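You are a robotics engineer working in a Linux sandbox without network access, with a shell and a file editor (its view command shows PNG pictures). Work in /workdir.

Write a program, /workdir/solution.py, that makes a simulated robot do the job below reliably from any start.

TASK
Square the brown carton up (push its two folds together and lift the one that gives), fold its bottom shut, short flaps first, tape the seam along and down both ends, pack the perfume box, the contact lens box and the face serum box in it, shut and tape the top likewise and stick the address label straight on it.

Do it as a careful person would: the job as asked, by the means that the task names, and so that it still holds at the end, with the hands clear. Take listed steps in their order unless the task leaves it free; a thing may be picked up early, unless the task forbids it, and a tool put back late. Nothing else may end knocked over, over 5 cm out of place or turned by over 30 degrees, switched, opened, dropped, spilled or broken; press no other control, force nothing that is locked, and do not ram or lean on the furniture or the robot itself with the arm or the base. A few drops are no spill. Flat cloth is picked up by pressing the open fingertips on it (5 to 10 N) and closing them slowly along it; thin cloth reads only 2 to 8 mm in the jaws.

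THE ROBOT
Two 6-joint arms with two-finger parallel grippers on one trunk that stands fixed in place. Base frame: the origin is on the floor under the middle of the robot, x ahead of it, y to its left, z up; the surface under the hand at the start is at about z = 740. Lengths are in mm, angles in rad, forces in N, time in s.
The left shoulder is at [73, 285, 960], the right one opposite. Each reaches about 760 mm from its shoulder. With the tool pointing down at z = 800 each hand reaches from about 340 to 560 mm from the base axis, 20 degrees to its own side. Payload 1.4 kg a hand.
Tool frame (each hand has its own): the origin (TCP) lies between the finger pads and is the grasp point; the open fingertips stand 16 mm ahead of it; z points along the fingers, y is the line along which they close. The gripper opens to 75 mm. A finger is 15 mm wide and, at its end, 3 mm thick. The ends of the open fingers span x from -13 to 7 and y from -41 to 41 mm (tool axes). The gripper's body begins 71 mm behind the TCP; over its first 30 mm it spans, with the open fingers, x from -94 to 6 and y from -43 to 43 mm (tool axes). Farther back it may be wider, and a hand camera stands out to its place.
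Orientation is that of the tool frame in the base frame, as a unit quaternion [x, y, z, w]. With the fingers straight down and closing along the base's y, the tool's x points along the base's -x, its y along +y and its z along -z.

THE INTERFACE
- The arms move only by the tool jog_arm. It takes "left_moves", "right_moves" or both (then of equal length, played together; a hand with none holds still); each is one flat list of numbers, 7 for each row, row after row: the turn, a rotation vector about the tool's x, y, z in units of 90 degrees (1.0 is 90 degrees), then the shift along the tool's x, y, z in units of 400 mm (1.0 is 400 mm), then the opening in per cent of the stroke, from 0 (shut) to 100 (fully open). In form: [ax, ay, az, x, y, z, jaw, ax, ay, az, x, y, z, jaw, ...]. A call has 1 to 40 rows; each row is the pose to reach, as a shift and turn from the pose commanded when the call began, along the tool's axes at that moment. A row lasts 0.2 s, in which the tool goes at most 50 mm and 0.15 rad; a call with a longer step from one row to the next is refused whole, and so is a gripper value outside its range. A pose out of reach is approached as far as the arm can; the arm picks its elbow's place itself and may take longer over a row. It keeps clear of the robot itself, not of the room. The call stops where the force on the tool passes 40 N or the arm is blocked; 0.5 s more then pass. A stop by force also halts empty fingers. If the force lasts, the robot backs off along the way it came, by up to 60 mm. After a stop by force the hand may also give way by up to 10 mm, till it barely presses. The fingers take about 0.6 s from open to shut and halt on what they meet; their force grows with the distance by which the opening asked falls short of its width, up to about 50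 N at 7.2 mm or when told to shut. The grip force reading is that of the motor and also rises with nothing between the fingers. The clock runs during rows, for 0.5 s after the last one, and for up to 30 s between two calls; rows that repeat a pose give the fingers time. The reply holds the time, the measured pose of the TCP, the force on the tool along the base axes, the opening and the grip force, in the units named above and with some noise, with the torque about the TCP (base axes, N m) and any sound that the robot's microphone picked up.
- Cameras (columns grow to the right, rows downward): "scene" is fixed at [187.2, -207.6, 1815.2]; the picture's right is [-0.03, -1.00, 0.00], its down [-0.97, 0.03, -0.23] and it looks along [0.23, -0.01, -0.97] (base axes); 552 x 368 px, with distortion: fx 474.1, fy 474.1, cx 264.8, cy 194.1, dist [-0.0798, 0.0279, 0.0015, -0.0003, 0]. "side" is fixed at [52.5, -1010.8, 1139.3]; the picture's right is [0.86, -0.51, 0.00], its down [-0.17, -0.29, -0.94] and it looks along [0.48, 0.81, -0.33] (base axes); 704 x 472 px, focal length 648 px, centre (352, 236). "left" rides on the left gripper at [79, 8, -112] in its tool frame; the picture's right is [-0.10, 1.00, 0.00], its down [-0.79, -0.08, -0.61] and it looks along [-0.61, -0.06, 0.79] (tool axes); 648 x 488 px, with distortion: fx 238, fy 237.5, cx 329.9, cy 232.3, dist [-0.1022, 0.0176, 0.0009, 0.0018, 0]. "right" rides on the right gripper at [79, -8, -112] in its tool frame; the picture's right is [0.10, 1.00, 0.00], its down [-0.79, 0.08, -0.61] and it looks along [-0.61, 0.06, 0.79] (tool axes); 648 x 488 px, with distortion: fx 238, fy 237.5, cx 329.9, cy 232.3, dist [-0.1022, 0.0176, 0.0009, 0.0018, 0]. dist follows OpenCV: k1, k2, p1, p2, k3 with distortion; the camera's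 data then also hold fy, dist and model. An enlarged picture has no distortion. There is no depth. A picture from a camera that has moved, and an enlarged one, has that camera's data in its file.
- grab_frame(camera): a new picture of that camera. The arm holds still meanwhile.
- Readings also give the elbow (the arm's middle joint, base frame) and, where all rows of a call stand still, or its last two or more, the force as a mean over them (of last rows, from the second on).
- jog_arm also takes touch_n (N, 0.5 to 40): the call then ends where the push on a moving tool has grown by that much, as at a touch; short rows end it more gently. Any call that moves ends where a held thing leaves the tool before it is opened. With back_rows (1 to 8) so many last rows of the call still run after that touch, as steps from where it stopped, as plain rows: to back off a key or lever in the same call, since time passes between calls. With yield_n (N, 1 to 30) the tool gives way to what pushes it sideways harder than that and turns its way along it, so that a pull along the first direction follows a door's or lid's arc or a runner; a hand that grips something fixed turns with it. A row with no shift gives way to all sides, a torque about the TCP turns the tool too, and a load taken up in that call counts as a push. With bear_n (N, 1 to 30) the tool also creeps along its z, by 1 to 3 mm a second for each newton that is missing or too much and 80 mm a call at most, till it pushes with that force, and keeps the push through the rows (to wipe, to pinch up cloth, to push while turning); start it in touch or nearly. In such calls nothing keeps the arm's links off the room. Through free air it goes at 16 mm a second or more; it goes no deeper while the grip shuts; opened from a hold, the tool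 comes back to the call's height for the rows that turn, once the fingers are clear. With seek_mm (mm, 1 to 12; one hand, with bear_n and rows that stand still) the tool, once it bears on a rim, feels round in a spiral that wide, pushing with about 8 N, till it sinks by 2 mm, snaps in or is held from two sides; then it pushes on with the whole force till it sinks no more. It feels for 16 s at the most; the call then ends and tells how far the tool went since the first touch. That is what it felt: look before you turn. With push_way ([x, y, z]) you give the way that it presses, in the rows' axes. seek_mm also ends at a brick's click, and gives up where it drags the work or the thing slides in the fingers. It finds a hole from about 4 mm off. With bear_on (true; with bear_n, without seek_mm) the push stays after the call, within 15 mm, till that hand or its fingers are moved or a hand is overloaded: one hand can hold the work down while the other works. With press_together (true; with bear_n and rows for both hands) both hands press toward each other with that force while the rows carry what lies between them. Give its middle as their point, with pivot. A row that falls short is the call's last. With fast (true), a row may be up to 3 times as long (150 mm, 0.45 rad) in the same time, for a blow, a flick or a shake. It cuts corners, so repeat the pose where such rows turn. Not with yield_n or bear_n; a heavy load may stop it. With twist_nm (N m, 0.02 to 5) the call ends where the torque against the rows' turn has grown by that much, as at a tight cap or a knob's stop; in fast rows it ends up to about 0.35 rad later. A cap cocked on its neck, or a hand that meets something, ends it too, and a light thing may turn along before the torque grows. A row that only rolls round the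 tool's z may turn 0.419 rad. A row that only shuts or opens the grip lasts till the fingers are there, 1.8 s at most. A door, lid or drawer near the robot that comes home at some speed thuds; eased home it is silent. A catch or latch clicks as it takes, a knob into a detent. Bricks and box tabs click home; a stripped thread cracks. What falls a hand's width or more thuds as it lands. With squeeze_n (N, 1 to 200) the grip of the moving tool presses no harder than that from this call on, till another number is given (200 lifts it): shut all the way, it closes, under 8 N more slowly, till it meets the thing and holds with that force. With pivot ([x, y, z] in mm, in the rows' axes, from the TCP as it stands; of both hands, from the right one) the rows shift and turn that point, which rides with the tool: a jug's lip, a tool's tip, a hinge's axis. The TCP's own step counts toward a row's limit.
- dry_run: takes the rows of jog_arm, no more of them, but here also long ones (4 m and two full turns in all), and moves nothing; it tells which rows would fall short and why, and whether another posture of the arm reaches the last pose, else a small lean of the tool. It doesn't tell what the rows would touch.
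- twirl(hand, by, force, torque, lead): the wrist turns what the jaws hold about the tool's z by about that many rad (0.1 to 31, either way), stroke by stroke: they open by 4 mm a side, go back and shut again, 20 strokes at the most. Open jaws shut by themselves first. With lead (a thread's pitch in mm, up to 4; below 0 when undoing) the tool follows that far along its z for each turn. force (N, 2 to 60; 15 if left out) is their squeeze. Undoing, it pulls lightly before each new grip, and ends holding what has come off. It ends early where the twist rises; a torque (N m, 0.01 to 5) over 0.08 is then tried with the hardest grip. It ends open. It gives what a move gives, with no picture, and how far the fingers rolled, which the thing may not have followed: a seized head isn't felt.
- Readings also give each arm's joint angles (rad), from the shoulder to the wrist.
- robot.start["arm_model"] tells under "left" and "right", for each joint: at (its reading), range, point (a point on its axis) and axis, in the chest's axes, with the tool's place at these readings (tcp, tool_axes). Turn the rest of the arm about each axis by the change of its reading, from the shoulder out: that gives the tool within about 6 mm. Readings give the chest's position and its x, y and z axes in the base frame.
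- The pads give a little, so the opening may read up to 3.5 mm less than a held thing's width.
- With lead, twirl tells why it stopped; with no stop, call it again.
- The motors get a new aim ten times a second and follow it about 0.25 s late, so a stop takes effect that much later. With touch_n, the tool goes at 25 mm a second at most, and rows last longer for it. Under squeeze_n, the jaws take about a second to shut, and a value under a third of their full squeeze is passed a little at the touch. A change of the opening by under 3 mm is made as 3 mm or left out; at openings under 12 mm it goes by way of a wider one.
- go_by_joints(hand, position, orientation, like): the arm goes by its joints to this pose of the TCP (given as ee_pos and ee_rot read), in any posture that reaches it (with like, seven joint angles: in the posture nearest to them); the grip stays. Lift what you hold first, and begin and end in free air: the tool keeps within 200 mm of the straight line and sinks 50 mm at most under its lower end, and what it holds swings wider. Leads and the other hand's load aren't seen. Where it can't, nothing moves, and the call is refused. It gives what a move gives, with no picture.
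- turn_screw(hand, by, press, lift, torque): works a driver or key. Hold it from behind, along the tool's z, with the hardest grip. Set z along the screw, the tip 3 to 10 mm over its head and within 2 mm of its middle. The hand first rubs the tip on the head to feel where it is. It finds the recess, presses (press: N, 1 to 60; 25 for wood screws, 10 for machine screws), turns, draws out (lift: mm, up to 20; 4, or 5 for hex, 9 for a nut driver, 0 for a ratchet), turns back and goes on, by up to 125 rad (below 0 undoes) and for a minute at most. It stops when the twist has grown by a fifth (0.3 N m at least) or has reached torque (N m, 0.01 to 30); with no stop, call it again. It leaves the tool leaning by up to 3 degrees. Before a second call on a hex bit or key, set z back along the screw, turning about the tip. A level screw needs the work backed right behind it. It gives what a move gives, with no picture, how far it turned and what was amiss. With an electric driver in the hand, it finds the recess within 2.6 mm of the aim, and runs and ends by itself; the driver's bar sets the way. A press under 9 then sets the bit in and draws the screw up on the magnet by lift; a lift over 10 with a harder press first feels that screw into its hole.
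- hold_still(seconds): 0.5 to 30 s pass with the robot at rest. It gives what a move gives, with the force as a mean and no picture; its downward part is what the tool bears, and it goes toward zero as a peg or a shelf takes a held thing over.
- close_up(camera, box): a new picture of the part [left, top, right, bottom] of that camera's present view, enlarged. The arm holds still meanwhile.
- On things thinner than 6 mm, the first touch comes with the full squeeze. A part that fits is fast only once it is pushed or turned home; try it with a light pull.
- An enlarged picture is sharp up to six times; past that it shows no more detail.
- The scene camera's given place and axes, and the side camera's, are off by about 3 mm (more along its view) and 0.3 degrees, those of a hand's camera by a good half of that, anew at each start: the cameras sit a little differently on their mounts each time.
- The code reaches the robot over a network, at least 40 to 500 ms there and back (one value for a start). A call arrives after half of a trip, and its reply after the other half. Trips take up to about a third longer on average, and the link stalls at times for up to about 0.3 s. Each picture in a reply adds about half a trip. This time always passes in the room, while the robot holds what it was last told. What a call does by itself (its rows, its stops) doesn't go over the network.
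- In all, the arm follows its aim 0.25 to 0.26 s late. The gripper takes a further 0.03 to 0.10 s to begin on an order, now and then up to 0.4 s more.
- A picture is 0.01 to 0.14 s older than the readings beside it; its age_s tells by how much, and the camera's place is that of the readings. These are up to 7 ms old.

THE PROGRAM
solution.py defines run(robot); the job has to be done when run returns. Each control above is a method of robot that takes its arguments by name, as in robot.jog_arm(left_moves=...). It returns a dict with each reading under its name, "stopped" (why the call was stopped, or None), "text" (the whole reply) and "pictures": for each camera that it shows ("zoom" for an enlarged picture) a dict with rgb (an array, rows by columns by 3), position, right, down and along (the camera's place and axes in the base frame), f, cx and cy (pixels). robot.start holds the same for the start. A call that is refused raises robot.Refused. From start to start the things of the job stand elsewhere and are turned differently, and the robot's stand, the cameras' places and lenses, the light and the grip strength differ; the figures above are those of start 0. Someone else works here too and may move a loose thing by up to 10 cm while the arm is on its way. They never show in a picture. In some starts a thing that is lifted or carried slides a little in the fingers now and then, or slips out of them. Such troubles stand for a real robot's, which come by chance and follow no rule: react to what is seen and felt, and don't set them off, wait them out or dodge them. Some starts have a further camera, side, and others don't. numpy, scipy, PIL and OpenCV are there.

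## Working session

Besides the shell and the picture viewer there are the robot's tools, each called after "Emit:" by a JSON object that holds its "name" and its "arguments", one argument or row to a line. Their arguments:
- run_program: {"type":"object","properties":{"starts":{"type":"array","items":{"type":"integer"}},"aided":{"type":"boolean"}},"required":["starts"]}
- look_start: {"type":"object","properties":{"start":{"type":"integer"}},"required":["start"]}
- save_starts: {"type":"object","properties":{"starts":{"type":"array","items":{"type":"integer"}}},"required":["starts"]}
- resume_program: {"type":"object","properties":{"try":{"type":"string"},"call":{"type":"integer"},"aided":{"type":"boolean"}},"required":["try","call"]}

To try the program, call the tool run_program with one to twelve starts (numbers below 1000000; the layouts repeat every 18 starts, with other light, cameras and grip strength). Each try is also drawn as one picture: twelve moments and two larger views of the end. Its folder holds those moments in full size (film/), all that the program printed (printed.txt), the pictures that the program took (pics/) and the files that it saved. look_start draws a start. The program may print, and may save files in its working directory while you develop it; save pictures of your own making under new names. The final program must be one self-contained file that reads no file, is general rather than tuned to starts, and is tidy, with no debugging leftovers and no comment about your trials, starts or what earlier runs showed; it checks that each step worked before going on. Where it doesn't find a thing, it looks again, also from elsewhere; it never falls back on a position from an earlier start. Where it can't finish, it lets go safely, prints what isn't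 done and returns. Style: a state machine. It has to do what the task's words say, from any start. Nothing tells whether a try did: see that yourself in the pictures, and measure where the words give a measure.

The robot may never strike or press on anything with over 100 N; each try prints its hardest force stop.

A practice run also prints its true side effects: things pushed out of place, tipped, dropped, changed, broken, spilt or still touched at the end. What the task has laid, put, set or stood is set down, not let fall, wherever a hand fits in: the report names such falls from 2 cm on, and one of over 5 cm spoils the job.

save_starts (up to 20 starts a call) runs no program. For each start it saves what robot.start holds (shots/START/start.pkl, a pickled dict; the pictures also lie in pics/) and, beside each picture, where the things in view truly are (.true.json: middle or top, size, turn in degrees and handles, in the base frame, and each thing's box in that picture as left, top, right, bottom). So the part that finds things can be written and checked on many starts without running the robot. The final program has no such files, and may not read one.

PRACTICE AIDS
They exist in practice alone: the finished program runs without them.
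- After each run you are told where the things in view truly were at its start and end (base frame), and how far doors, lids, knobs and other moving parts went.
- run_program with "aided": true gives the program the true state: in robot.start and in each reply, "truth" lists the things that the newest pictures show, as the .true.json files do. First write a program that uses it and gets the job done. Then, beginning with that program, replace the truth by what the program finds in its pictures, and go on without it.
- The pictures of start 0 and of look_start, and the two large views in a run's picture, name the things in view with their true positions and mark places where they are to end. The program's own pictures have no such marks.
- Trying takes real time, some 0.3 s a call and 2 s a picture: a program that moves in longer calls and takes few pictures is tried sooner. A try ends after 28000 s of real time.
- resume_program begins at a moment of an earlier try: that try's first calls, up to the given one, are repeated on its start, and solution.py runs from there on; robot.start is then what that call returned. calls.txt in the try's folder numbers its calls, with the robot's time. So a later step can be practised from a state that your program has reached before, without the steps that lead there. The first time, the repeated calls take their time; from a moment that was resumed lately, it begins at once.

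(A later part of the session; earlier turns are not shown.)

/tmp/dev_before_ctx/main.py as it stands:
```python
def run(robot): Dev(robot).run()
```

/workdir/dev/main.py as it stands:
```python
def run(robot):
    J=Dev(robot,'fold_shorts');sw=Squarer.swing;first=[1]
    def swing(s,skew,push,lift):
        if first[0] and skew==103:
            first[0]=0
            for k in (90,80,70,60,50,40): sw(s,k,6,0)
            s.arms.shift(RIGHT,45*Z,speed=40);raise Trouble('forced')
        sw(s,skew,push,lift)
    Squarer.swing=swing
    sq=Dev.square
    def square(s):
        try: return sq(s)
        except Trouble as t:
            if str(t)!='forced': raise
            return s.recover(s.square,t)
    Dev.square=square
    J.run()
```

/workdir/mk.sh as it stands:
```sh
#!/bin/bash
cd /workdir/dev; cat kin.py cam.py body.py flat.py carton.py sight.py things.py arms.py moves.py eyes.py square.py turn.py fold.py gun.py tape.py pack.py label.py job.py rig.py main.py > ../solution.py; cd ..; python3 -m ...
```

Emit:
{"name": "run_program", "arguments": {
  "starts": [7008,8012,8013]
}}

```text
start 7008: the program ran to its end; ended at 420 s after 214 calls; force stops 0; side effects: none; picture: runs/107_start7008/film.png
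truly, at the start (base frame, mm): brown carton middle [343.0, -190.0, 742.0], turned -95.0 degrees; perfume box middle [325.0, 132.0, 758.0], turned -164.0 degrees; brown carton inside top [299.0, -186.0, 818.0], turned -95.0 degrees; contact lens box middle [422.0, 24.0, 753.0], turned 85.0 degrees; face serum box middle [423.0, 293.0, 757.0], turned -72.0 degrees; address label middle [528.0, 90.0, 815.0], turned -81.0 degrees; brown carton left bottom flap middle [261.0, -153.0, 748.0], turned to 0.0 degrees (shut 90.0, open 0.0); brown carton left wall middle [346.0, -160.0, 748.0], turned to 2.0 degrees (shut 90.0, open 0.0); brown carton front bottom flap middle [255.0, -182.0, 742.0], turned to 0.0 degrees (shut 90.0, open 0.0); brown carton left top flap middle [430.0, -168.0, 748.0], turned to 0.0 degrees (shut 90.0, open 0.0); brown carton front top flap middle [432.0, -198.0, 742.0], turned to 0.0 degrees (shut 90.0, open 0.0); label feeder middle [560.0, 95.0, 777.0], turned -81.0 degrees; brown carton back bottom flap middle [241.0, -332.0, 751.0], turned to 0.0 degrees (shut 90.0, open 0.0); brown carton back wall middle [330.0, -340.0, 751.0], turned to 178.0 degrees (shut 90.0, open 0.0); brown carton right bottom flap middle [242.0, -362.0, 744.0], turned to -0.0 degrees (shut 90.0, open 0.0); brown carton right wall middle [327.0, -370.0, 744.0], turned to 2.0 degrees (shut 90.0, open 0.0)
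truly, at the end (base frame, mm): brown carton middle [287.0, -119.0, 866.0], turned -98.0 degrees; perfume box middle [515.0, 219.0, 758.0], turned -149.0 degrees; brown carton inside top [363.0, -129.0, 911.0], turned -98.0 degrees; contact lens box middle [285.0, 222.0, 753.0], turned -180.0 degrees; face serum box middle [423.0, 293.0, 757.0], turned -72.0 degrees; address label middle [528.0, 90.0, 815.0], turned -81.0 degrees
truly, parts that move: brown carton left bottom flap turns from 90 (shut) to 0 (open) degrees: 0 at the start, 0 to 0 on the way, -0 at the end; brown carton left wall turns from 90 (shut) to 0 (open) degrees: 2 at the start, 2 to 135 on the way, 89.7 at the end; brown carton front bottom flap turns from 90 (shut) to 0 (open) degrees: 0 at the start, 0 to 0.1 on the way, 0 at the end; brown carton left top flap turns from 90 (shut) to 0 (open) degrees: 0 at the start, 0 to 0 on the way, 0 at the end; brown carton front top flap turns from 90 (shut) to 0 (open) degrees: 0 at the start, 0 to 5.6 on the way, 1.4 at the end; brown carton back bottom flap turns from 90 (shut) to 0 (open) degrees: 0 at the start, -15.4 to 0.1 on the way, -0.5 at the end; brown carton back wall turns from 90 (shut) to 0 (open) degrees: 178 at the start, 45 to 178 on the way, 90.3 at the end; brown carton right bottom flap turns from 90 (shut) to 0 (open) degrees: -0 at the start, -0 to -0 on the way, 0 at the end
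square: forced

start 8012: the program ran to its end; ended at 421 s after 240 calls; force stops 0; side effects: none; picture: runs/107_start8012/film.png
truly, at the start (base frame, mm): brown carton middle [488.0, -170.0, 742.0], turned -74.0 degrees; perfume box middle [297.0, -29.0, 758.0], turned -116.0 degrees; brown carton inside top [445.0, -182.0, 818.0], turned -74.0 degrees; contact lens box middle [491.0, 220.0, 753.0], turned -151.0 degrees; face serum box middle [327.0, 208.0, 757.0], turned 24.0 degrees; address label middle [548.0, 68.0, 815.0], turned -116.0 degrees; brown carton left bottom flap middle [398.0, -164.0, 748.0], turned to 0.0 degrees (shut 90.0, open 0.0); brown carton front bottom flap middle [402.0, -194.0, 742.0], turned to 0.0 degrees (shut 90.0, open 0.0); brown carton back bottom flap middle [444.0, -338.0, 751.0], turned to 0.0 degrees (shut 90.0, open 0.0); brown carton left wall middle [479.0, -141.0, 748.0], turned to 2.0 degrees (shut 90.0, open 0.0); brown carton right bottom flap middle [456.0, -366.0, 744.0], turned to -0.0 degrees (shut 90.0, open 0.0); brown carton back wall middle [529.0, -314.0, 751.0], turned to 178.0 degrees (shut 90.0, open 0.0); brown carton right wall middle [538.0, -343.0, 744.0], turned to 2.0 degrees (shut 90.0, open 0.0); brown carton left top flap middle [561.0, -117.0, 748.0], turned to 0.0 degrees (shut 90.0, open 0.0); brown carton front top flap middle [573.0, -145.0, 742.0], turned to 0.0 degrees (shut 90.0, open 0.0); brown carton back top flap middle [614.0, -289.0, 751.0], turned to 0.0 degrees (shut 90.0, open 0.0)
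truly, at the end (base frame, mm): brown carton middle [305.0, -119.0, 866.0], turned -102.0 degrees; perfume box middle [281.0, 256.0, 758.0], turned -150.0 degrees; brown carton inside top [380.0, -136.0, 911.0], turned -102.0 degrees; contact lens box middle [491.0, 220.0, 753.0], turned -151.0 degrees; face serum box middle [327.0, 208.0, 757.0], turned 24.0 degrees; address label middle [548.0, 68.0, 815.0], turned -116.0 degrees; red tape gun middle [471.0, -544.0, 769.0], turned 26.0 degrees; brown carton right bottom flap middle [358.0, -240.0, 951.0], turned to -0.0 degrees (shut 90.0, open 0.0); brown carton right wall middle [358.0, -240.0, 866.0], turned to 90.0 degrees (shut 90.0, open 0.0)
truly, parts that move: brown carton left bottom flap turns from 90 (shut) to 0 (open) degrees: 0 at the start, 0 to 0 on the way, 0 at the end; brown carton front bottom flap turns from 90 (shut) to 0 (open) degrees: 0 at the start, 0 to 0 on the way, 0 at the end; brown carton back bottom flap turns from 90 (shut) to 0 (open) degrees: 0 at the start, -11.7 to 0.6 on the way, 0.6 at the end; brown carton left wall turns from 90 (shut) to 0 (open) degrees: 2 at the start, 2 to 135 on the way, 90 at the end; brown carton right bottom flap turns from 90 (shut) to 0 (open) degrees: -0 at the start, -0 to -0 on the way, -0 at the end; brown carton back wall turns from 90 (shut) to 0 (open) degrees: 178 at the start, 45 to 178 on the way, 90 at the end; brown carton right wall turns from 90 (shut) to 0 (open) degrees: 2 at the start, 2 to 135 on the way, 90 at the end; brown carton left top flap turns from 90 (shut) to 0 (open) degrees: 0 at the start, 0 to 0 on the way, 0 at the end
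square: forced

start 8013: the program ran to its end; ended at 369 s after 216 calls; force stops 0; side effects: none; picture: runs/107_start8013/film.png
truly, at the start (base frame, mm): brown carton middle [489.0, -87.0, 742.0], turned -63.0 degrees; perfume box middle [468.0, 170.0, 758.0], turned 47.0 degrees; brown carton inside top [449.0, -108.0, 818.0], turned -63.0 degrees; contact lens box middle [400.0, 319.0, 753.0], turned -66.0 degrees; face serum box middle [590.0, 282.0, 757.0], turned 6.0 degrees; address label middle [602.0, 121.0, 815.0], turned -67.0 degrees; brown carton left bottom flap middle [400.0, -100.0, 748.0], turned to 0.0 degrees (shut 90.0, open 0.0); brown carton front bottom flap middle [410.0, -128.0, 742.0], turned to 0.0 degrees (shut 90.0, open 0.0); brown carton left wall middle [475.0, -61.0, 748.0], turned to 2.0 degrees (shut 90.0, open 0.0); brown carton back bottom flap middle [479.0, -261.0, 751.0], turned to 0.0 degrees (shut 90.0, open 0.0); brown carton right bottom flap middle [496.0, -286.0, 744.0], turned to -0.0 degrees (shut 90.0, open 0.0); brown carton left top flap middle [550.0, -22.0, 748.0], turned to 0.0 degrees (shut 90.0, open 0.0); brown carton back wall middle [558.0, -220.0, 751.0], turned to 178.0 degrees (shut 90.0, open 0.0); brown carton front top flap middle [568.0, -47.0, 742.0], turned to 0.0 degrees (shut 90.0, open 0.0)
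truly, at the end (base frame, mm): brown carton middle [351.0, -102.0, 866.0], turned -98.0 degrees; perfume box middle [468.0, 170.0, 758.0], turned 47.0 degrees; brown carton inside top [427.0, -112.0, 911.0], turned -98.0 degrees; contact lens box middle [400.0, 319.0, 753.0], turned -66.0 degrees; face serum box middle [590.0, 282.0, 757.0], turned 6.0 degrees; address label middle [602.0, 121.0, 815.0], turned -67.0 degrees; red tape gun middle [519.0, -569.0, 769.0], turned 28.0 degrees; brown carton right bottom flap middle [408.0, -237.0, 951.0], turned to 0.0 degrees (shut 90.0, open 0.0)
truly, parts that move: brown carton left bottom flap turns from 90 (shut) to 0 (open) degrees: 0 at the start, 0 to 0 on the way, 0 at the end; brown carton front bottom flap turns from 90 (shut) to 0 (open) degrees: 0 at the start, 0 to 0.4 on the way, 0.4 at the end; brown carton left wall turns from 90 (shut) to 0 (open) degrees: 2 at the start, 2 to 135 on the way, 75 at the end; brown carton back bottom flap turns from 90 (shut) to 0 (open) degrees: 0 at the start, -13.1 to 0.6 on the way, 0.6 at the end; brown carton right bottom flap turns from 90 (shut) to 0 (open) degrees: -0 at the start, -0 to -0 on the way, 0 at the end; brown carton left top flap turns from 90 (shut) to 0 (open) degrees: 0 at the start, 0 to 0 on the way, 0 at the end; brown carton back wall turns from 90 (shut) to 0 (open) degrees: 178 at the start, 45 to 178 on the way, 105 at the end; brown carton front top flap turns from 90 (shut) to 0 (open) degrees: 0 at the start, 0 to 6.5 on the way, 0.9 at the end
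square: forced
```

```bash
cd /workdir && for r in runs/107_*; do echo $r; grep -v "good \|calibr" $r/log.txt | sed -n '/^square/,$p' | cut -c1-150; done
```

```text
runs/107_start7008
square n=101 t=170 cpu=16
  . touch [-114.6  -22.1   -1.3] [267.1 -19.8   3.7]
  . pushed 9.3 19 [-111.5  -22.9    1.9] [237.9 -16.2  10.9] 21.4
  . fold 35 [152.4  32. ] [12.7  1.2  2. ]
  . fold 95 [149.8  95.4] [ 1.1  4.4 14.3]
  . TROUBLE square forced
  . seen 342 -229 L yaw -8 skew 42 [0 0 0 0] 0.91
  . seen 342 -229 L yaw -8 skew 42 [0 0 0 0] 0.91
square n=161 t=263 cpu=32
  . caught [140.6  38. ]
  . fold 95 [142.7  95.3] [ 0.7  2.6 15.4]
  . fold 136 [138.7 134.4] [ 4.4  1.5 14.9]
  . seen 350 -172 L yaw -8 skew 92 [0 0 0 0] 0.91
square n=203 t=366 cpu=43
  . place 360 -140 S yaw -8 skew 92 [0 0 0 0] 4
  . by flap left [30 55 40  1] 7.3
  . carried [ 3.1 -0.4  0.5]
  . down [ 3.  -1.1  1. ] [ 8.2 -3.9  2.2]
  . seen 362 -141 S yaw -8 skew 91 [-1 -1  2  5] 0.91
stand_up n=214 t=419 cpu=57
runs/107_start8012
square n=128 t=199 cpu=18
  . touch [-113.4  -22.3    2. ] [267.9 -19.1   2.4]
  . pushed 9.3 19 [-109.8  -23.     5. ] [239.3 -20.2   8.7] 21.0
  . fold 35 [151.6  31.8] [16.   3.   3.7]
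  . fold 95 [148.2  94.9] [ 1.8  3.9 14.2]
  . TROUBLE square forced
  . seen 374 -172 L yaw 7 skew 38 [0 0 0 0] 0.93
  . seen 374 -172 L yaw 7 skew 38 [0 0 0 0] 0.94
square n=187 t=278 cpu=34
  . caught [136.3  34.4]
  . fold 95 [141.4  95.4] [ 2.   1.1 15.6]
  . fold 136 [139.8 134.9] [ 2.7  3.3 11.4]
  . seen 363 -119 L yaw 6 skew 93 [0 0 0 0] 0.94
square n=229 t=372 cpu=47
  . place 380 -140 S yaw -13 skew 93 [0 0 0 0] 3.6
  . by flap right [50 25 20  1] 5.6
  . carried [1.6 0.7 0.5]
  . down [ 0.5 -0.3  5. ] [ 3.1 -2.3 10.8]
  . seen 380 -137 S yaw -12 skew 90 [-1  1  2  0] 0.91
stand_up n=240 t=420 cpu=60
runs/107_start8013
square n=104 t=156 cpu=16
  . touch [-113.   -21.2    2.6] [265.  -19.5   4. ]
  . pushed 9.3 19 [-109.3  -21.8    5.3] [236.2 -18.   11. ] 21.2
  . fold 35 [151.8  31.2] [15.   5.   3.8]
  . fold 95 [147.7  95.1] [ 0.2  0.8 13.6]
  . TROUBLE square forced
  . seen 401 -147 L yaw 6 skew 39 [0 0 0 0] 0.99
  . seen 401 -148 L yaw 6 skew 39 [0 0 0 0] 0.99
square n=163 t=232 cpu=32
  . caught [150.2  34.6]
  . fold 95 [141.3  96.1] [ 0.2  1.8 11.6]
  . fold 136 [134.2 133.8] [ 5.8  2.9 16.1]
  . seen 393 -80 L yaw 6 skew 81 [0 0 0 0] 0.95
square n=205 t=322 cpu=46
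  . place 420 -140 S yaw -8 skew 81 [0 0 0 0] 2.9
  . by flap right [50 55 40  1] 4.9
  . carried [4.1 1.9 2.3]
  . down [1.7 2.2 6.5] [ 4.7 -2.2  9. ]
  . seen 424 -132 S yaw -8 skew 75 [-1  1  1  0] 0.93
stand_up n=216 t=369 cpu=56
```

```bash
cd /workdir && printf 'def run(robot):\n    Dev(robot).run()\n' > dev/main.py && ./mk.sh && wc -l solution.py dev/*.py && ls runs | tail -20 && cat mc.sh && df -h /workdir | tail -1
```

```text
  3395 solution.py
   320 dev/arms.py
    68 dev/body.py
   216 dev/cam.py
    97 dev/carton.py
   125 dev/eyes.py
   102 dev/fake.py
    37 dev/flat.py
   199 dev/fold.py
   155 dev/gun.py
   663 dev/job.py
   131 dev/kin.py
    50 dev/lab.py
   127 dev/label.py
     2 dev/main.py
    87 dev/moves.py
   187 dev/pack.py
    91 dev/rig.py
   158 dev/sight.py
   210 dev/square.py
   215 dev/tape.py
   110 dev/things.py
   197 dev/turn.py
  6942 total
104_start7003
105_start6020
105_start7005
105_start7008
105_start7019
105_start8010
105_start8011
105_start8015
105_start8016
105_start8020
105_start8022
105_start8026
105_start8027
106_start7008
106_start8015
106_start8016
106_start8022
107_start7008
107_start8012
107_start8013
#!/bin/bash
cd /workdir; OMP_NUM_THREADS=1 python3 dev/fake.py "$@" > /tmp/mc.txt 2>&1; cat /tmp/mc.txt
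/dev/vda        252G  9.9G   72G  13% /
```

```bash
cd /workdir && cat dev/label.py
```

```text
# ---------------------------------------------------------------- the address label

BITE, DABS = 14.0, (40, 10, -18, -42)
# The pinch's way down, as (back, height), on which the drooping end touches first and then stays.
LAYING = ((-27, 90), (-27, 62), (-17, 48), (-9, 34), (-4, 20), (-2, 10), (-2, 5))
HANGING_LABEL = np.array([(x, 0, z, 22) for x in (-15, 15) for z in (35, 60, 85)], float)


def pinching_label(L, pitch, flip, back=0, up=0):
    """The fingers over and under the label's end, pointing down by pitch."""
    R = frame(L[:3, 0] * np.cos(pitch * DEG) - Z * np.sin(pitch * DEG), flip * L[:3, 1])
    return placed(R, apply(L, (BITE - LABEL_HALF[0] - back, 0, up)))


def label_place(K, hand):
    """Where the label belongs: along the seam, on the near flap, its pinched end toward the hand."""
    return pose(frame(Z, -SIDE[hand] * K.left), K.middle - 36 * K.far + HALF[1] * Z)


def smoothing_posture(arms, L, hand, K, boxes, others, span):
    """Fingertips on the label; at(x, height)."""
    own = SIDE[hand] * K.left

    def at(option, x, up=0):
        lean, pitch, flip = option
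        R = rot(K.left, -pitch * DEG) @ leaning(own, lean, flip * own)
        return placed(R, apply(L, (x, 0, up)), (5 if flip > 0 else -8, 0, 16))

    return choose(arms, hand, at, choices((35, 25, 45, 15), (0,), (1, -1)),
                  lambda at: [(at(x, up), boxes, []) for x in span for up in (30, 0)], 40, 12, others)


def label_posture(arms, L, K, hand, boxes):
    """The pinch that peels the label off its feeder and lays it on the carton; at(label, back, height)."""
    P = label_place(K, hand)

    def at(option, label, back=0, up=0):
        return pinching_label(label, *option, back, up)

    def steps(at):
        return ([(at(L, *stop), boxes + K.panels(), [feeder_box(L)]) for stop in ((45, 0), (0, 0), (0, 120))]
                + [(at(P, *stop), boxes + [feeder_box(L)], K.panels()) for stop in (LAYING[0], LAYING[-1], (40, 10))])

    return choose(arms, hand, at, choices((30, 38, 22), (1, -1)), steps, 26, 6)


def labelling_spare(arms, L, K, hand, boxes):
    pinch, P = label_posture(arms, L, K, hand, boxes), label_place(K, hand)
    if pinch.spare < -10:
        return pinch.spare
    others = arms.balls(hand, pinch.at(P, *LAYING[-1]), 0)
    return min(pinch.spare - 1, smoothing_posture(arms, P, OTHER[hand], K, boxes + [feeder_box(L)], others, DABS[:2]).spare - 4,
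               smoothing_posture(arms, P, OTHER[hand], K, boxes + [feeder_box(L)], None, DABS[2:]).spare - 4)


def peel(arms, eyes, hand, at, L, boxes, deeper):
    """Pinches the label's free end and lifts it off its feeder."""
    arms.grip(hand, 26, squeeze_n=200)
    arms.travel(hand, at(L, 45), boxes, keep=12)
    for back in (28, 12):
        arms.move(hand, at(L, back), speed=40)
        seen = guess_label(eyes.look("scene"))
        if seen is not None and apart(seen, L)[0] > 20:
            raise Trouble("the label isn't where it was")
    arms.settle({hand: at(L, 12)})
    with suppress(Stopped):
        arms.shift(hand, (11 + deeper) * L[:3, 0], speed=40)
        arms.grip(hand, 12)
    # The fingers bend the label's end up as they shut, so the hand goes with it; higher still after each stop.
    for step in ((4, 0, 6), (0, 0, 5), (0, 0, 5), (0, 0, 5)):
        note("label pinch", arms.miss(hand, at(L)), arms.force(hand), arms.gap(hand))
        with suppress(Stopped):
            arms.shift(hand, L[:3, :3] @ step, speed=40)
            arms.grip(hand, 0)
            break
    note("label pinched", arms.miss(hand, at(L)), arms.force(hand), arms.gap(hand))
    arms.grip(hand, 0)
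    arms.move(hand, at(L, 0, 45), speed=30)
    arms.move(hand, at(L, 0, 120), speed=60)
    view = eyes.look(hand)
    keep(view, "held"); note("feeder bare", shows(view, view.grey < 0.42, face(L, -10, 44, -22, 22, 0)))
    if shows(view, view.grey < 0.42, face(L, -10, 44, -22, 22, 0))[0] < 0.5 and arms.gap(hand) < 0.15:
        raise Trouble("the label has stayed on its feeder")


def lay_label(arms, hand, at, K, boxes):
    """Lays the pinched label down; the other hand presses it on, before and after the pinch lets go."""
    P, other, around = label_place(K, hand), OTHER[hand], boxes + K.panels()
    way = [at(P, *stop) for stop in LAYING]
    arms.load[hand] = HANGING_LABEL
    arms.travel(hand, way[0], around, keep=20)
    arms.settle({hand: way[0]})
    arms.load[hand], trim = None, arms.aim(hand) @ inv(way[0])
    arms.move(hand, *[trim @ T for T in way[1:]], speed=30)

    def dab(on, x, stay=False):
        arms.move(other, on(x, 12), on(x, 1), speed=40)
        touch_down(arms, {other: on(x)}, 7)
        if not stay:
            arms.move(other, on(x, 1), on(x, 12), speed=40)

    on = need(smoothing_posture(arms, P, other, K, boxes, arms.balls(hand), DABS[:2]), "press the label on")
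    arms.grip(other, 36)
    arms.travel(other, on(DABS[0], 30), around, keep=12, guarded=False)
    dab(on, DABS[0])
    dab(on, DABS[1], stay=True)
    arms.shift(hand, 4 * Z, jaws={hand: 16})
    arms.rest()
    arms.shift(hand, -40 * P[:3, 0], speed=30)
    arms.shift(hand, 50 * Z)
    arms.travel(hand, arms.park[hand], around, guarded=False)
    arms.move(other, on(DABS[1], 1), on(DABS[1], 30), speed=40)
    on = need(smoothing_posture(arms, P, other, K, boxes, None, DABS[2:]), "press the label on")
    arms.travel(other, on(DABS[2], 30), around, keep=12, guarded=False)
    for x in DABS[2:]:
        dab(on, x)
    arms.move(other, on(DABS[-1], 40))


def label_slant(view, K, hand):
    """By how many degrees the label on the carton is askew, or None if the picture shows none there."""
    (a, b), P = LABEL_HALF, label_place(K, hand)
    solid = cv2.morphologyEx(view.grey - view.tint(BROWN), cv2.MORPH_CLOSE, np.ones((7, 7), np.uint8))
    L, share = fit_label(view, P, solid, ((-a, -b), (a, -b), (a, b), (-a, b), (-a, -b)))
    note("label on", difference(P, L)[3:], share); keep(view, "label")
    return apart(P, L)[1] / DEG if share > 0.4 else None
```

```bash
cd /workdir && grep -n -i "label\|feeder" runs/105_start8010/log.txt | head -80; echo ----; grep -n -i "label\|feeder" runs/105_start8011/log.txt | head -40; grep -n "def peel_label" -A48 dev/job.py
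```

```text
315:peel_label n=947 t=1746 cpu=212
318:  . label pinch [-0.6 -1.1  1. ] [-3.2 -0.6  2.5] 12.1
319:  . label pinched [2.4 0.3 5. ] [ 0.7  0.5 -2.4] 0.0
320:  . feeder bare [0. 1.]
321:!! peel_label the label has stayed on its feeder ['peel'] 985
322:  . TROUBLE peel_label the label has stayed on its feeder
324:peel_label n=992 t=1820 cpu=218
325:  . label pinch [0.3 0.3 0.3] [-0.7 -0.   2.6] 12.1
326:  . label pinched [2.2 0.5 2.2] [-1.9 -0.7 -1. ] 0.0
327:  . feeder bare [0. 1.]
328:!! peel_label the label has stayed on its feeder ['peel'] 1013
329:  . TROUBLE peel_label the label has stayed on its feeder
331:peel_label n=1020 t=1852 cpu=222
332:  . label pinch [-0.  -0.1  0.9] [-2.4 -0.7  3. ] 12.1
333:  . label pinched [3.3 0.8 5.1] [ 1.1  1.  -3.4] 0.0
334:  . feeder bare [0. 1.]
335:!! peel_label the label has stayed on its feeder ['peel'] 1041
336:  . TROUBLE peel_label the label has stayed on its feeder
338:peel_label n=1046 t=1883 cpu=225
339:  . label pinch [0.1 1.9 0.3] [-3. -2.  2.] 12.1
340:  . label pinched [2.4 1.2 3.2] [-0.2  0.1 -3. ] 0.0
341:  . feeder bare [0. 1.]
342:!! peel_label the label has stayed on its feeder ['peel'] 1067
343:  . TROUBLE peel_label the label has stayed on its feeder
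345:peel_label n=1072 t=1914 cpu=228
346:  . label pinch [1.8 0.4 1.9] [-2.3 -0.4  2.5] 12.1
347:  . label pinched [ 3.2 -0.2  2.5] [-1.8 -0.  -2.7] 0.0
348:  . feeder bare [0. 1.]
349:!! peel_label the label has stayed on its feeder ['peel'] 1092
350:  . TROUBLE peel_label the label has stayed on its feeder
352:peel_label n=1097 t=1944 cpu=232
353:  . label pinch [ 1.7  0.  -0. ] [-3.5 -0.5  2.3] 12.1
354:  . label pinched [7.  3.  8.9] [-3.9 -1.7 -0.2] 0.0
355:  . feeder bare [1. 1.]
356:stick_label n=1118 t=1969 cpu=233
358:  . label on [ 8.8 11.7  0. ] 1.0
----
304:peel_label n=930 t=1538 cpu=138
307:  . label pinch [-0.4 -0.7 -1.1] [-2.6  1.4  1.8] 12.0
308:  . label pinched [3.5 2.  6.5] [-1.6 -0.6  1.2] 0.0
309:  . feeder bare [0. 1.]
310:!! peel_label the label has stayed on its feeder ['peel'] 968
311:  . TROUBLE peel_label the label has stayed on its feeder
313:peel_label n=975 t=1613 cpu=144
314:  . label pinch [ 0.5 -0.9  3.6] [-6.2  5.9  2.4] 12.0
315:  . label pinched [5.  0.8 9.7] [ 2.6 -2.4 -0.3] 0.2
316:  . feeder bare [1. 1.]
317:stick_label n=996 t=1638 cpu=146
319:  . label on [ 0.  -2.8  0. ] 1.0
553:    def peel_label(self):
554-        arms = self.arms
555-        failures = self.attempt("peel the label off")
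556-        if self.pinch and guess_label(next(self.views())) is None:
557-            print("The label has come away on the fingers.")
558-            arms.grip(self.pinch[0], 0)
559-            self.label_held = self.pinch
560-            return self.stick_label
561-        self.see_label()
562-        L, boxes = self.L, self.around("feeder", "label")
563-
564-        def spare(hand, N):
565-            return labelling_spare(arms, L, N, hand, boxes)
566-
567-        self.bring(LABEL_PLACES, lambda N: best(HANDS, lambda hand: spare(hand, N))[1])
568-        hand, _ = best(HANDS, lambda hand: spare(hand, self.K), 0)
569-        self.pinch = hand, need(label_posture(arms, L, self.K, hand, boxes), "take the label")
570-        peel(arms, self.eyes, *self.pinch, L, self.everything("label"), min(failures, 3))
571-        self.label_held = self.pinch
572-        return self.stick_label
573-
574-    def stick_label(self):
575-        self.attempt("stick the label on", 3)
576-        hand, at = self.label_held
577-        lay_label(self.arms, hand, at, self.K, self.around("label"))
578-        self.label_held = self.pinch = None
579-        self.see()
580-        slant = label_slant(self.eyes.zoom(self.K.middle + HALF[1] * Z, 120), self.K, hand)
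581-        note("slant", slant)
582-        if slant is None:
583-            return self.peel_label
584-        self.labelled = slant < 8
585-        return self.tidy
586-
587-    def tidy(self):
588-        """Puts the gun back as it lay, and takes the hands away."""
589-        self.attempt("put the tape gun back")
590-        self.see_gun()
591-        far, turn = apart(self.G, self.gun_home)
592-        if far > 20 or turn > 12 * DEG:
593-            self.shove(self.gun_home)
594-            return self.tidy
595-        self.park()
596-        self.tidied = True
597-        return None
598-
599-    # -------- trouble
600-
601-    def let_go(self, anywhere):
```

```bash
cd /workdir && grep -l "stayed on its feeder" runs/*/log.txt | while read f; do echo $f $(grep -c "stayed on its feeder" $f); done; (./mc.sh 0 1 2 3 4 5 6 7 8 9 10 11 12 13 14 15 16 17 > /tmp/mcout.txt 2>&1 &) ; nproc
```

```text
runs/089_start1022/log.txt 2
runs/089_start89/log.txt 2
runs/105_start8010/log.txt 10
runs/105_start8011/log.txt 2
2
```

```bash
cd /workdir && for f in runs/09[5-9]*/log.txt runs/10*/log.txt; do grep -A2 "label pinch " $f | tr -d '\n' | sed 's/  \. /|/g; s/--/\n/g' | sed "s|^|$(basename $(dirname $f)) |"; grep -q "label pinch " $f && echo; done | cut -c1-170 | head -80; grep -n "def miss" -A6 dev/arms.py; grep -n "def see_label" -A22 dev/job.py; grep -n "def attempt" -A10 dev/job.py
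```

```text
102_start7003 |label pinch [-1.6 -0.6  1.5] [ 2.  -2.4  0.1] 12.1|label pinched [ 4.9  1.6 15.9] [-3.2 -0.   3.8] 0.4|feeder bare [1. 1.]
102_start7004 |label pinch [-1.7 -0.3 -0.6] [-1.6  0.7  2.1] 12.0|label pinched [ 4.3 -2.8  9.2] [-1.1  0.1  0.5] 0.3|feeder bare [1. 1.]
102_start7007 |label pinch [-1.9  0.  -0.6] [-1.6  0.8  1.1] 12.0|label pinched [ 6.5 -0.3 11.9] [-0.3 -0.6  0.9] 0.2|feeder bare [1. 1.]
102_start7009 |label pinch [-2.  -0.6 -0.5] [-2.8  1.   1.8] 12.2|label pinched [ 6.1 -1.  12.7] [-5.8 -0.1  3.5] 0.0|feeder bare [1. 1.]
102_start7011 |label pinch [-1.7  2.1  0. ] [-2.8  3.5  2. ] 12.0|label pinched [ 2.1  3.8 12.1] [-7.   0.9  4.8] 0.1|feeder bare [1. 1.]
102_start7013 |label pinch [-4.7 -0.2 -2.2] [-4.1  0.6  1.7] 12.4|label pinched [ 4.3 -0.  10.9] [-5.6  0.1  3.2] 0.2|feeder bare [1. 1.]
102_start7015 |label pinch [-2.4 -0.8 -1.6] [-2.   0.6  1.5] 12.0|label pinched [ 4.   0.9 12.6] [-6.  -2.4  4.3] 0.0|feeder bare [1. 1.]
102_start7017 |label pinch [-2.9 -1.  -1. ] [-3.8  4.3  1.6] 12.0|label pinched [ 3.4  0.7 13.3] [-3.8 -0.4  4.1] 0.0|feeder bare [1. 1.]
105_start6020 |label pinch [-5.2  2.8 -4.7] [-3.8  2.3  0.5] 12.5|label pinched [ 5.3 -2.1 11.6] [-3.6  2.4  3.2] 0.3|feeder bare [1. 1.]
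105_start7005 |label pinch [-0.4 -0.6  0.3] [-3.5  2.   1.4] 12.0|label pinched [ 4.8  0.8 12. ] [-5.4 -0.1  2.3] 0.0|feeder bare [1. 1.]
105_start7019 |label pinch [-2.9  0.3 -3.2] [-3.4  2.4  2. ] 12.0|label pinched [ 3.8 -2.7  9.1] [-3.6  1.5  3.2] 0.3|feeder bare [1. 1.]
105_start8010 |label pinch [-0.6 -1.1  1. ] [-3.2 -0.6  2.5] 12.1|label pinched [2.4 0.3 5. ] [ 0.7  0.5 -2.4] 0.0|feeder bare [0. 1.]
105_start8010 |label pinch [0.3 0.3 0.3] [-0.7 -0.   2.6] 12.1|label pinched [2.2 0.5 2.2] [-1.9 -0.7 -1. ] 0.0|feeder bare [0. 1.]
105_start8010 |label pinch [-0.  -0.1  0.9] [-2.4 -0.7  3. ] 12.1|label pinched [3.3 0.8 5.1] [ 1.1  1.  -3.4] 0.0|feeder bare [0. 1.]
105_start8010 |label pinch [0.1 1.9 0.3] [-3. -2.  2.] 12.1|label pinched [2.4 1.2 3.2] [-0.2  0.1 -3. ] 0.0|feeder bare [0. 1.]
105_start8010 |label pinch [1.8 0.4 1.9] [-2.3 -0.4  2.5] 12.1|label pinched [ 3.2 -0.2  2.5] [-1.8 -0.  -2.7] 0.0|feeder bare [0. 1.]
105_start8010 |label pinch [ 1.7  0.  -0. ] [-3.5 -0.5  2.3] 12.1|label pinched [7.  3.  8.9] [-3.9 -1.7 -0.2] 0.0|feeder bare [1. 1.]
105_start8011 |label pinch [-0.4 -0.7 -1.1] [-2.6  1.4  1.8] 12.0|label pinched [3.5 2.  6.5] [-1.6 -0.6  1.2] 0.0|feeder bare [0. 1.]
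105_start8011 |label pinch [ 0.5 -0.9  3.6] [-6.2  5.9  2.4] 12.0|label pinched [5.  0.8 9.7] [ 2.6 -2.4 -0.3] 0.2|feeder bare [1. 1.]
105_start8015 |label pinch [-1.7  0.3 -0.1] [-0.7 -0.9  0.3] 12.0|label pinched [ 5.4 -0.3 12.6] [-1.  -1.   1.6] 0.2|feeder bare [1. 1.]
105_start8020 |label pinch [-0.9 -0.9 -0.1] [-1.4  0.7  2.8] 12.2|label pinched [ 7.2 -1.8 13.6] [-2.5  0.3  2.5] 0.3|feeder bare [1. 1.]
105_start8022 |label pinch [-0.8 -0.3  1.9] [-4.8  2.4  2.4] 12.2|label pinched [ 5.5  0.4 10.8] [ 0.7 -0.8 -0.6] 0.2|feeder bare [1. 1.]
105_start8026 |label pinch [-0.4  0.6 -0.2] [-3.3  1.9  2.1] 12.0|label pinched [4.8 2.4 8.2] [-0.2 -2.1 -0.2] 0.2|feeder bare [1. 1.]
105_start8027 |label pinch [-1.6 -0.1 -0.3] [-2.6  1.8  1.3] 12.2|label pinched [ 4.3 -1.9  7.6] [ 0.8 -0.7 -0.3] 0.2|feeder bare [1. 1.]
92:    def miss(self, hand, T=None):
93-        """How far the fingertips are from where they are aimed, or from where they would be with the tool at T."""
94-        return apply(self.at(hand), TIP) - apply(self.aim(hand) if T is None else T, TIP)
95-
96-    def gap(self, hand):
97-        return float(self.reading[hand + "_finger_gap"])
98-
135:    def see_label(self):
136-        view, L = self.find("address label", guess_label)
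137-        fitted, share = fit_fed_label(self.eyes.closer(view, L[:3, 3], 90), L)
138-        self.L = fitted if share > 0.4 else L
139-
140-    def see_good(self, name):
141-        view, box = self.find(name, lambda view: guess_good(view, name))
142-        fitted, share = fit_good(self.eyes.closer(view, box[0][:3, 3], 90), name, box)
143-        self.goods[name] = fitted if share > 0.4 else box
144-
145-    def see(self, skew=0, flaps=0):
146-        """Finds the opened carton again; its skew and its upper flaps may be off by about so many degrees."""
147-        def fit(M):
148-            return fit_carton(sight, M, (15, 15, 6, skew, *(flaps * (M.flaps[M.upper] < 80 * DEG) * (not M.lying))))
149-
150-        self.park()
151-        K = self.K
152-        for wide in (False, False, True, False, True):
153-            sight = self.eyes.sight(K.middle + 30 * Z)
154-            before, (K, _) = K, max(map(fit, rough_cartons(sight, self.K) if wide else [K]), key=lambda found: found[1])
155-            N = unfolded(sight, K)
156-            K = K if N is K else fit(N)[0]
157-            note("seen", describe(K), sight.agreement(K))
72:    def attempt(self, what, tries=TRIES):
73-        """Counts a try, and tells how many went before it."""
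74-        self.counts[what] += 1
75-        if self.counts[what] > tries:
76-            raise Spent(f"I didn't manage to {what}")
77-        return self.counts[what] - 1
78-
79-    # -------- knowing where things are
80-
81-    def around(self, *but):
82-        """What hands and carton keep clear of."""
```

```bash
cd /workdir && cat dev/things.py; sed -n 310,322p runs/105_start8010/log.txt; ls runs/105_start8010 | head -30
```

```text
# ---------------------------------------------------------------- the table, the goods and the label in pictures

GOODS = {"face serum box": (GREEN, vec(92, 34, 34)), "contact lens box": (BLUE, vec(96, 44, 26)),
         "perfume box": (PINK, vec(88, 46, 36))}
# The label's frame: origin in its middle, x along it away from the end that overhangs its feeder, z up.
LABEL_HALF, LABEL_LEVEL, FEEDER = vec(50, 30), 815.0, (vec(33, 0, -37.5), vec(60, 59, 37.5))


def shows(view, mask, points):
    """The share of the points in view that lie in a mask, and the share that are in view."""
    px = view.project(points)
    px = px[view.inside(px, 1)].round().astype(int)
    if view.hidden is not None:
        px = px[~view.hidden[px[:, 1], px[:, 0]]]
    return mask[px[:, 1], px[:, 0]].sum() / max(len(px), 1), len(px) / len(points)


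def face(T, x0, x1, y0, y1, z):
    """Points on a rectangle of a thing."""
    return apply(T, [(x, y, z) for x in np.linspace(x0, x1, 12) for y in np.linspace(y0, y1, 7)])


def bare_table(view):
    return (np.linalg.norm(view.chroma, axis=2) < 0.09) & (view.grey > 0.74)


def first_step(view, points):
    """The first long, straight and sharp step from the table's colour to another one, along rows of points that run outward."""
    px = view.project(points)
    seen = view.inside(px, 2)
    if view.hidden is not None:
        seen &= view.at(view.hidden.astype(np.uint8), px) == 0
    logs = cv2.blur(np.log(view.at(view.level, px) + 0.02), (1, 5))
    plain = (np.ptp(logs, axis=2) < 0.25) & (logs.mean(2) > -1) & seen
    counted = plain[:, :-9] & plain[:, 2:-7] & seen[:, 9:]
    change = np.linalg.norm(logs[:, 3:] - logs[:, :-3], axis=2)
    sharp = counted & (change[:, 3:-3] > 0.04 + 1.2 * (change[:, :-6] + change[:, 6:]))
    votes = cv2.dilate(sharp.astype(np.uint8), np.ones((1, 3))).sum(0)
    long = votes > np.maximum(0.35 * counted.sum(0), 35)
    return points[0, long.argmax() + 6] if long.any() else None


def table_front(view):
    """The x of the table's front edge."""
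    edge = first_step(view, grid(vec(400, -700, TABLE), -3 * X, 4 * Y, 95, 290))
    return edge if edge is None else edge[0]


def table_left(view, front):
    """The y of its left edge, which may lie out of view."""
    edge = first_step(view, grid(vec(front + 10, 260, TABLE), 3 * Y, 4 * X, 130, 100))
    return np.inf if edge is None else edge[1]


def guess_good(view, name, floor=TABLE, low=(150, -480), high=(720, 520)):
    """A box's pose and half sizes, roughly."""
    colour, size = GOODS[name]
    mask, (a, b) = view.mask(colour), size[:2] / 2
    parts = [(mask, oblong(-a, a, -b, b), 1.6), (mask, oblong(-a - 20, a + 20, -b - 20, b + 20), -1.2)]
    B, value = Plan(view, floor + size[2] * 0.7, 2.5, low, high).match(parts, np.arange(0, 180, 6) * DEG)
    whole = shows(view, mask, face(B, -a, a, -b, b, size[2]))[1] > 0.95
    return (pose(B[:3, :3], (*B[:2, 3], floor + size[2] / 2)), size / 2) if value > 0.3 and whole else None


def fit_good(view, name, box):
    """The box as it lies, on its broad side or on its narrow one, and the share of its outline that was found."""
    colour, size = GOODS[name]
    floor, fits = box[0][2, 3] - box[1][2], []
    for half, bonus in ((size / 2, 0.1), (size[[0, 2, 1]] / 2, 0)):
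        B = pose(box[0][:3, :3], (*box[0][:2, 3], floor + half[2]))
        edges = box_edges(np.zeros(3), half, apply(inv(B), view.T[:3, 3]), 3.0)
        x, share, _ = fit_edges(view, edges, view.tint(colour), lambda x: inv(slid(B, x)) @ view.T, (1, 1, 0.02), (24, 12, 6, 4), 0.08)
        fits.append((share + bonus, (slid(B, x), half), share))
    return max(fits, key=lambda fit: fit[0])[1:]


def coloured(view, colour, T, half):
    """The share of a box, as far as it is in view, that the picture shows in a hue; small print on it doesn't count."""
    mask = cv2.morphologyEx((view.tint(colour) > 0.35 * view.grey).astype(np.uint8), cv2.MORPH_CLOSE, np.ones((15, 15)))
    a, b, c = half - 3
    return shows(view, mask, np.vstack([face(T, -a, a, -b, b, z) for z in (-c, 0, c)]))[0]


def guess_label(view):
    """The label on its dark feeder, roughly."""
    dark, white = view.grey < 0.42, (view.grey > 0.6) & (np.linalg.norm(view.chroma, axis=2) < 0.15)
    parts = [(dark, oblong(-22, 88, 36, 54), 0.3), (dark, oblong(-22, 88, -54, -36), 0.3), (dark, oblong(56, 88, -54, 54), 0.3),
             (white, oblong(-46, 46, -26, 26), 0.5)]
    L, value = Plan(view, LABEL_LEVEL, 3.0, (300, -350), (780, 420)).match(parts, np.arange(-72, 73, 4) * DEG)
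    return shifted(L, (LABEL_LEVEL - TABLE) * Z) if value > 1.1 else None


def fit_label(view, L, image, outline):
    """The label's pose from some of its outline, and the share of that which was found."""
    points, along = edge_points([(*corner, 0) for corner in outline], 2.5)
    x, share, _ = fit_edges(view, (points, along, np.cross(along, Z)), image, lambda x: inv(slid(L, x)) @ view.T,
                            (1, 1, 0.02), (16, 8, 4), 0.15)
    return slid(L, x), share


def fit_fed_label(view, L):
    """As fit_label, from the edges that stand out against the feeder."""
    a, b = LABEL_HALF
    solid = cv2.morphologyEx(view.grey, cv2.MORPH_CLOSE, np.ones((7, 7), np.uint8))
    return fit_label(view, L, solid, ((-15, -b), (a, -b), (a, b), (-15, b)))


def feeder_box(L):
    return L @ pose(np.eye(3), FEEDER[0]), FEEDER[1]
  .snap
  . roller [142  60  15] [  0.2 141.3  61. ] -3 -2
check_tape n=933 t=1715 cpu=211
  . seen 382 -169 U yaw 38 skew 90 [90 90 90 90] 0.95
  . tape 1.0 0.86 1.0
peel_label n=947 t=1746 cpu=212
  . place 350 20 U yaw 5 skew 90 [90 90 90 90] 5
  . seen 348 18 U yaw 1 skew 90 [90 90 90 90] 0.96
  . label pinch [-0.6 -1.1  1. ] [-3.2 -0.6  2.5] 12.1
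  . label pinched [2.4 0.3 5. ] [ 0.7  0.5 -2.4] 0.0
  . feeder bare [0. 1.]
!! peel_label the label has stayed on its feeder ['peel'] 985
  . TROUBLE peel_label the label has stayed on its feeder
calibrate_23.ck
calibrate_5.ck
calls.txt
film.png
log.txt
printed.txt
see001.pkl
see002.pkl
see003.pkl
see004.pkl
see005.pkl
see006.pkl
see007.pkl
see008.pkl
see009.pkl
see012.pkl
see013.pkl
see014.pkl
see015.pkl
see016.pkl
see017.pkl
see018.pkl
see019.pkl
see020.pkl
see021.pkl
see022.pkl
see023.pkl
see024.pkl
see025.pkl
see026.pkl
```

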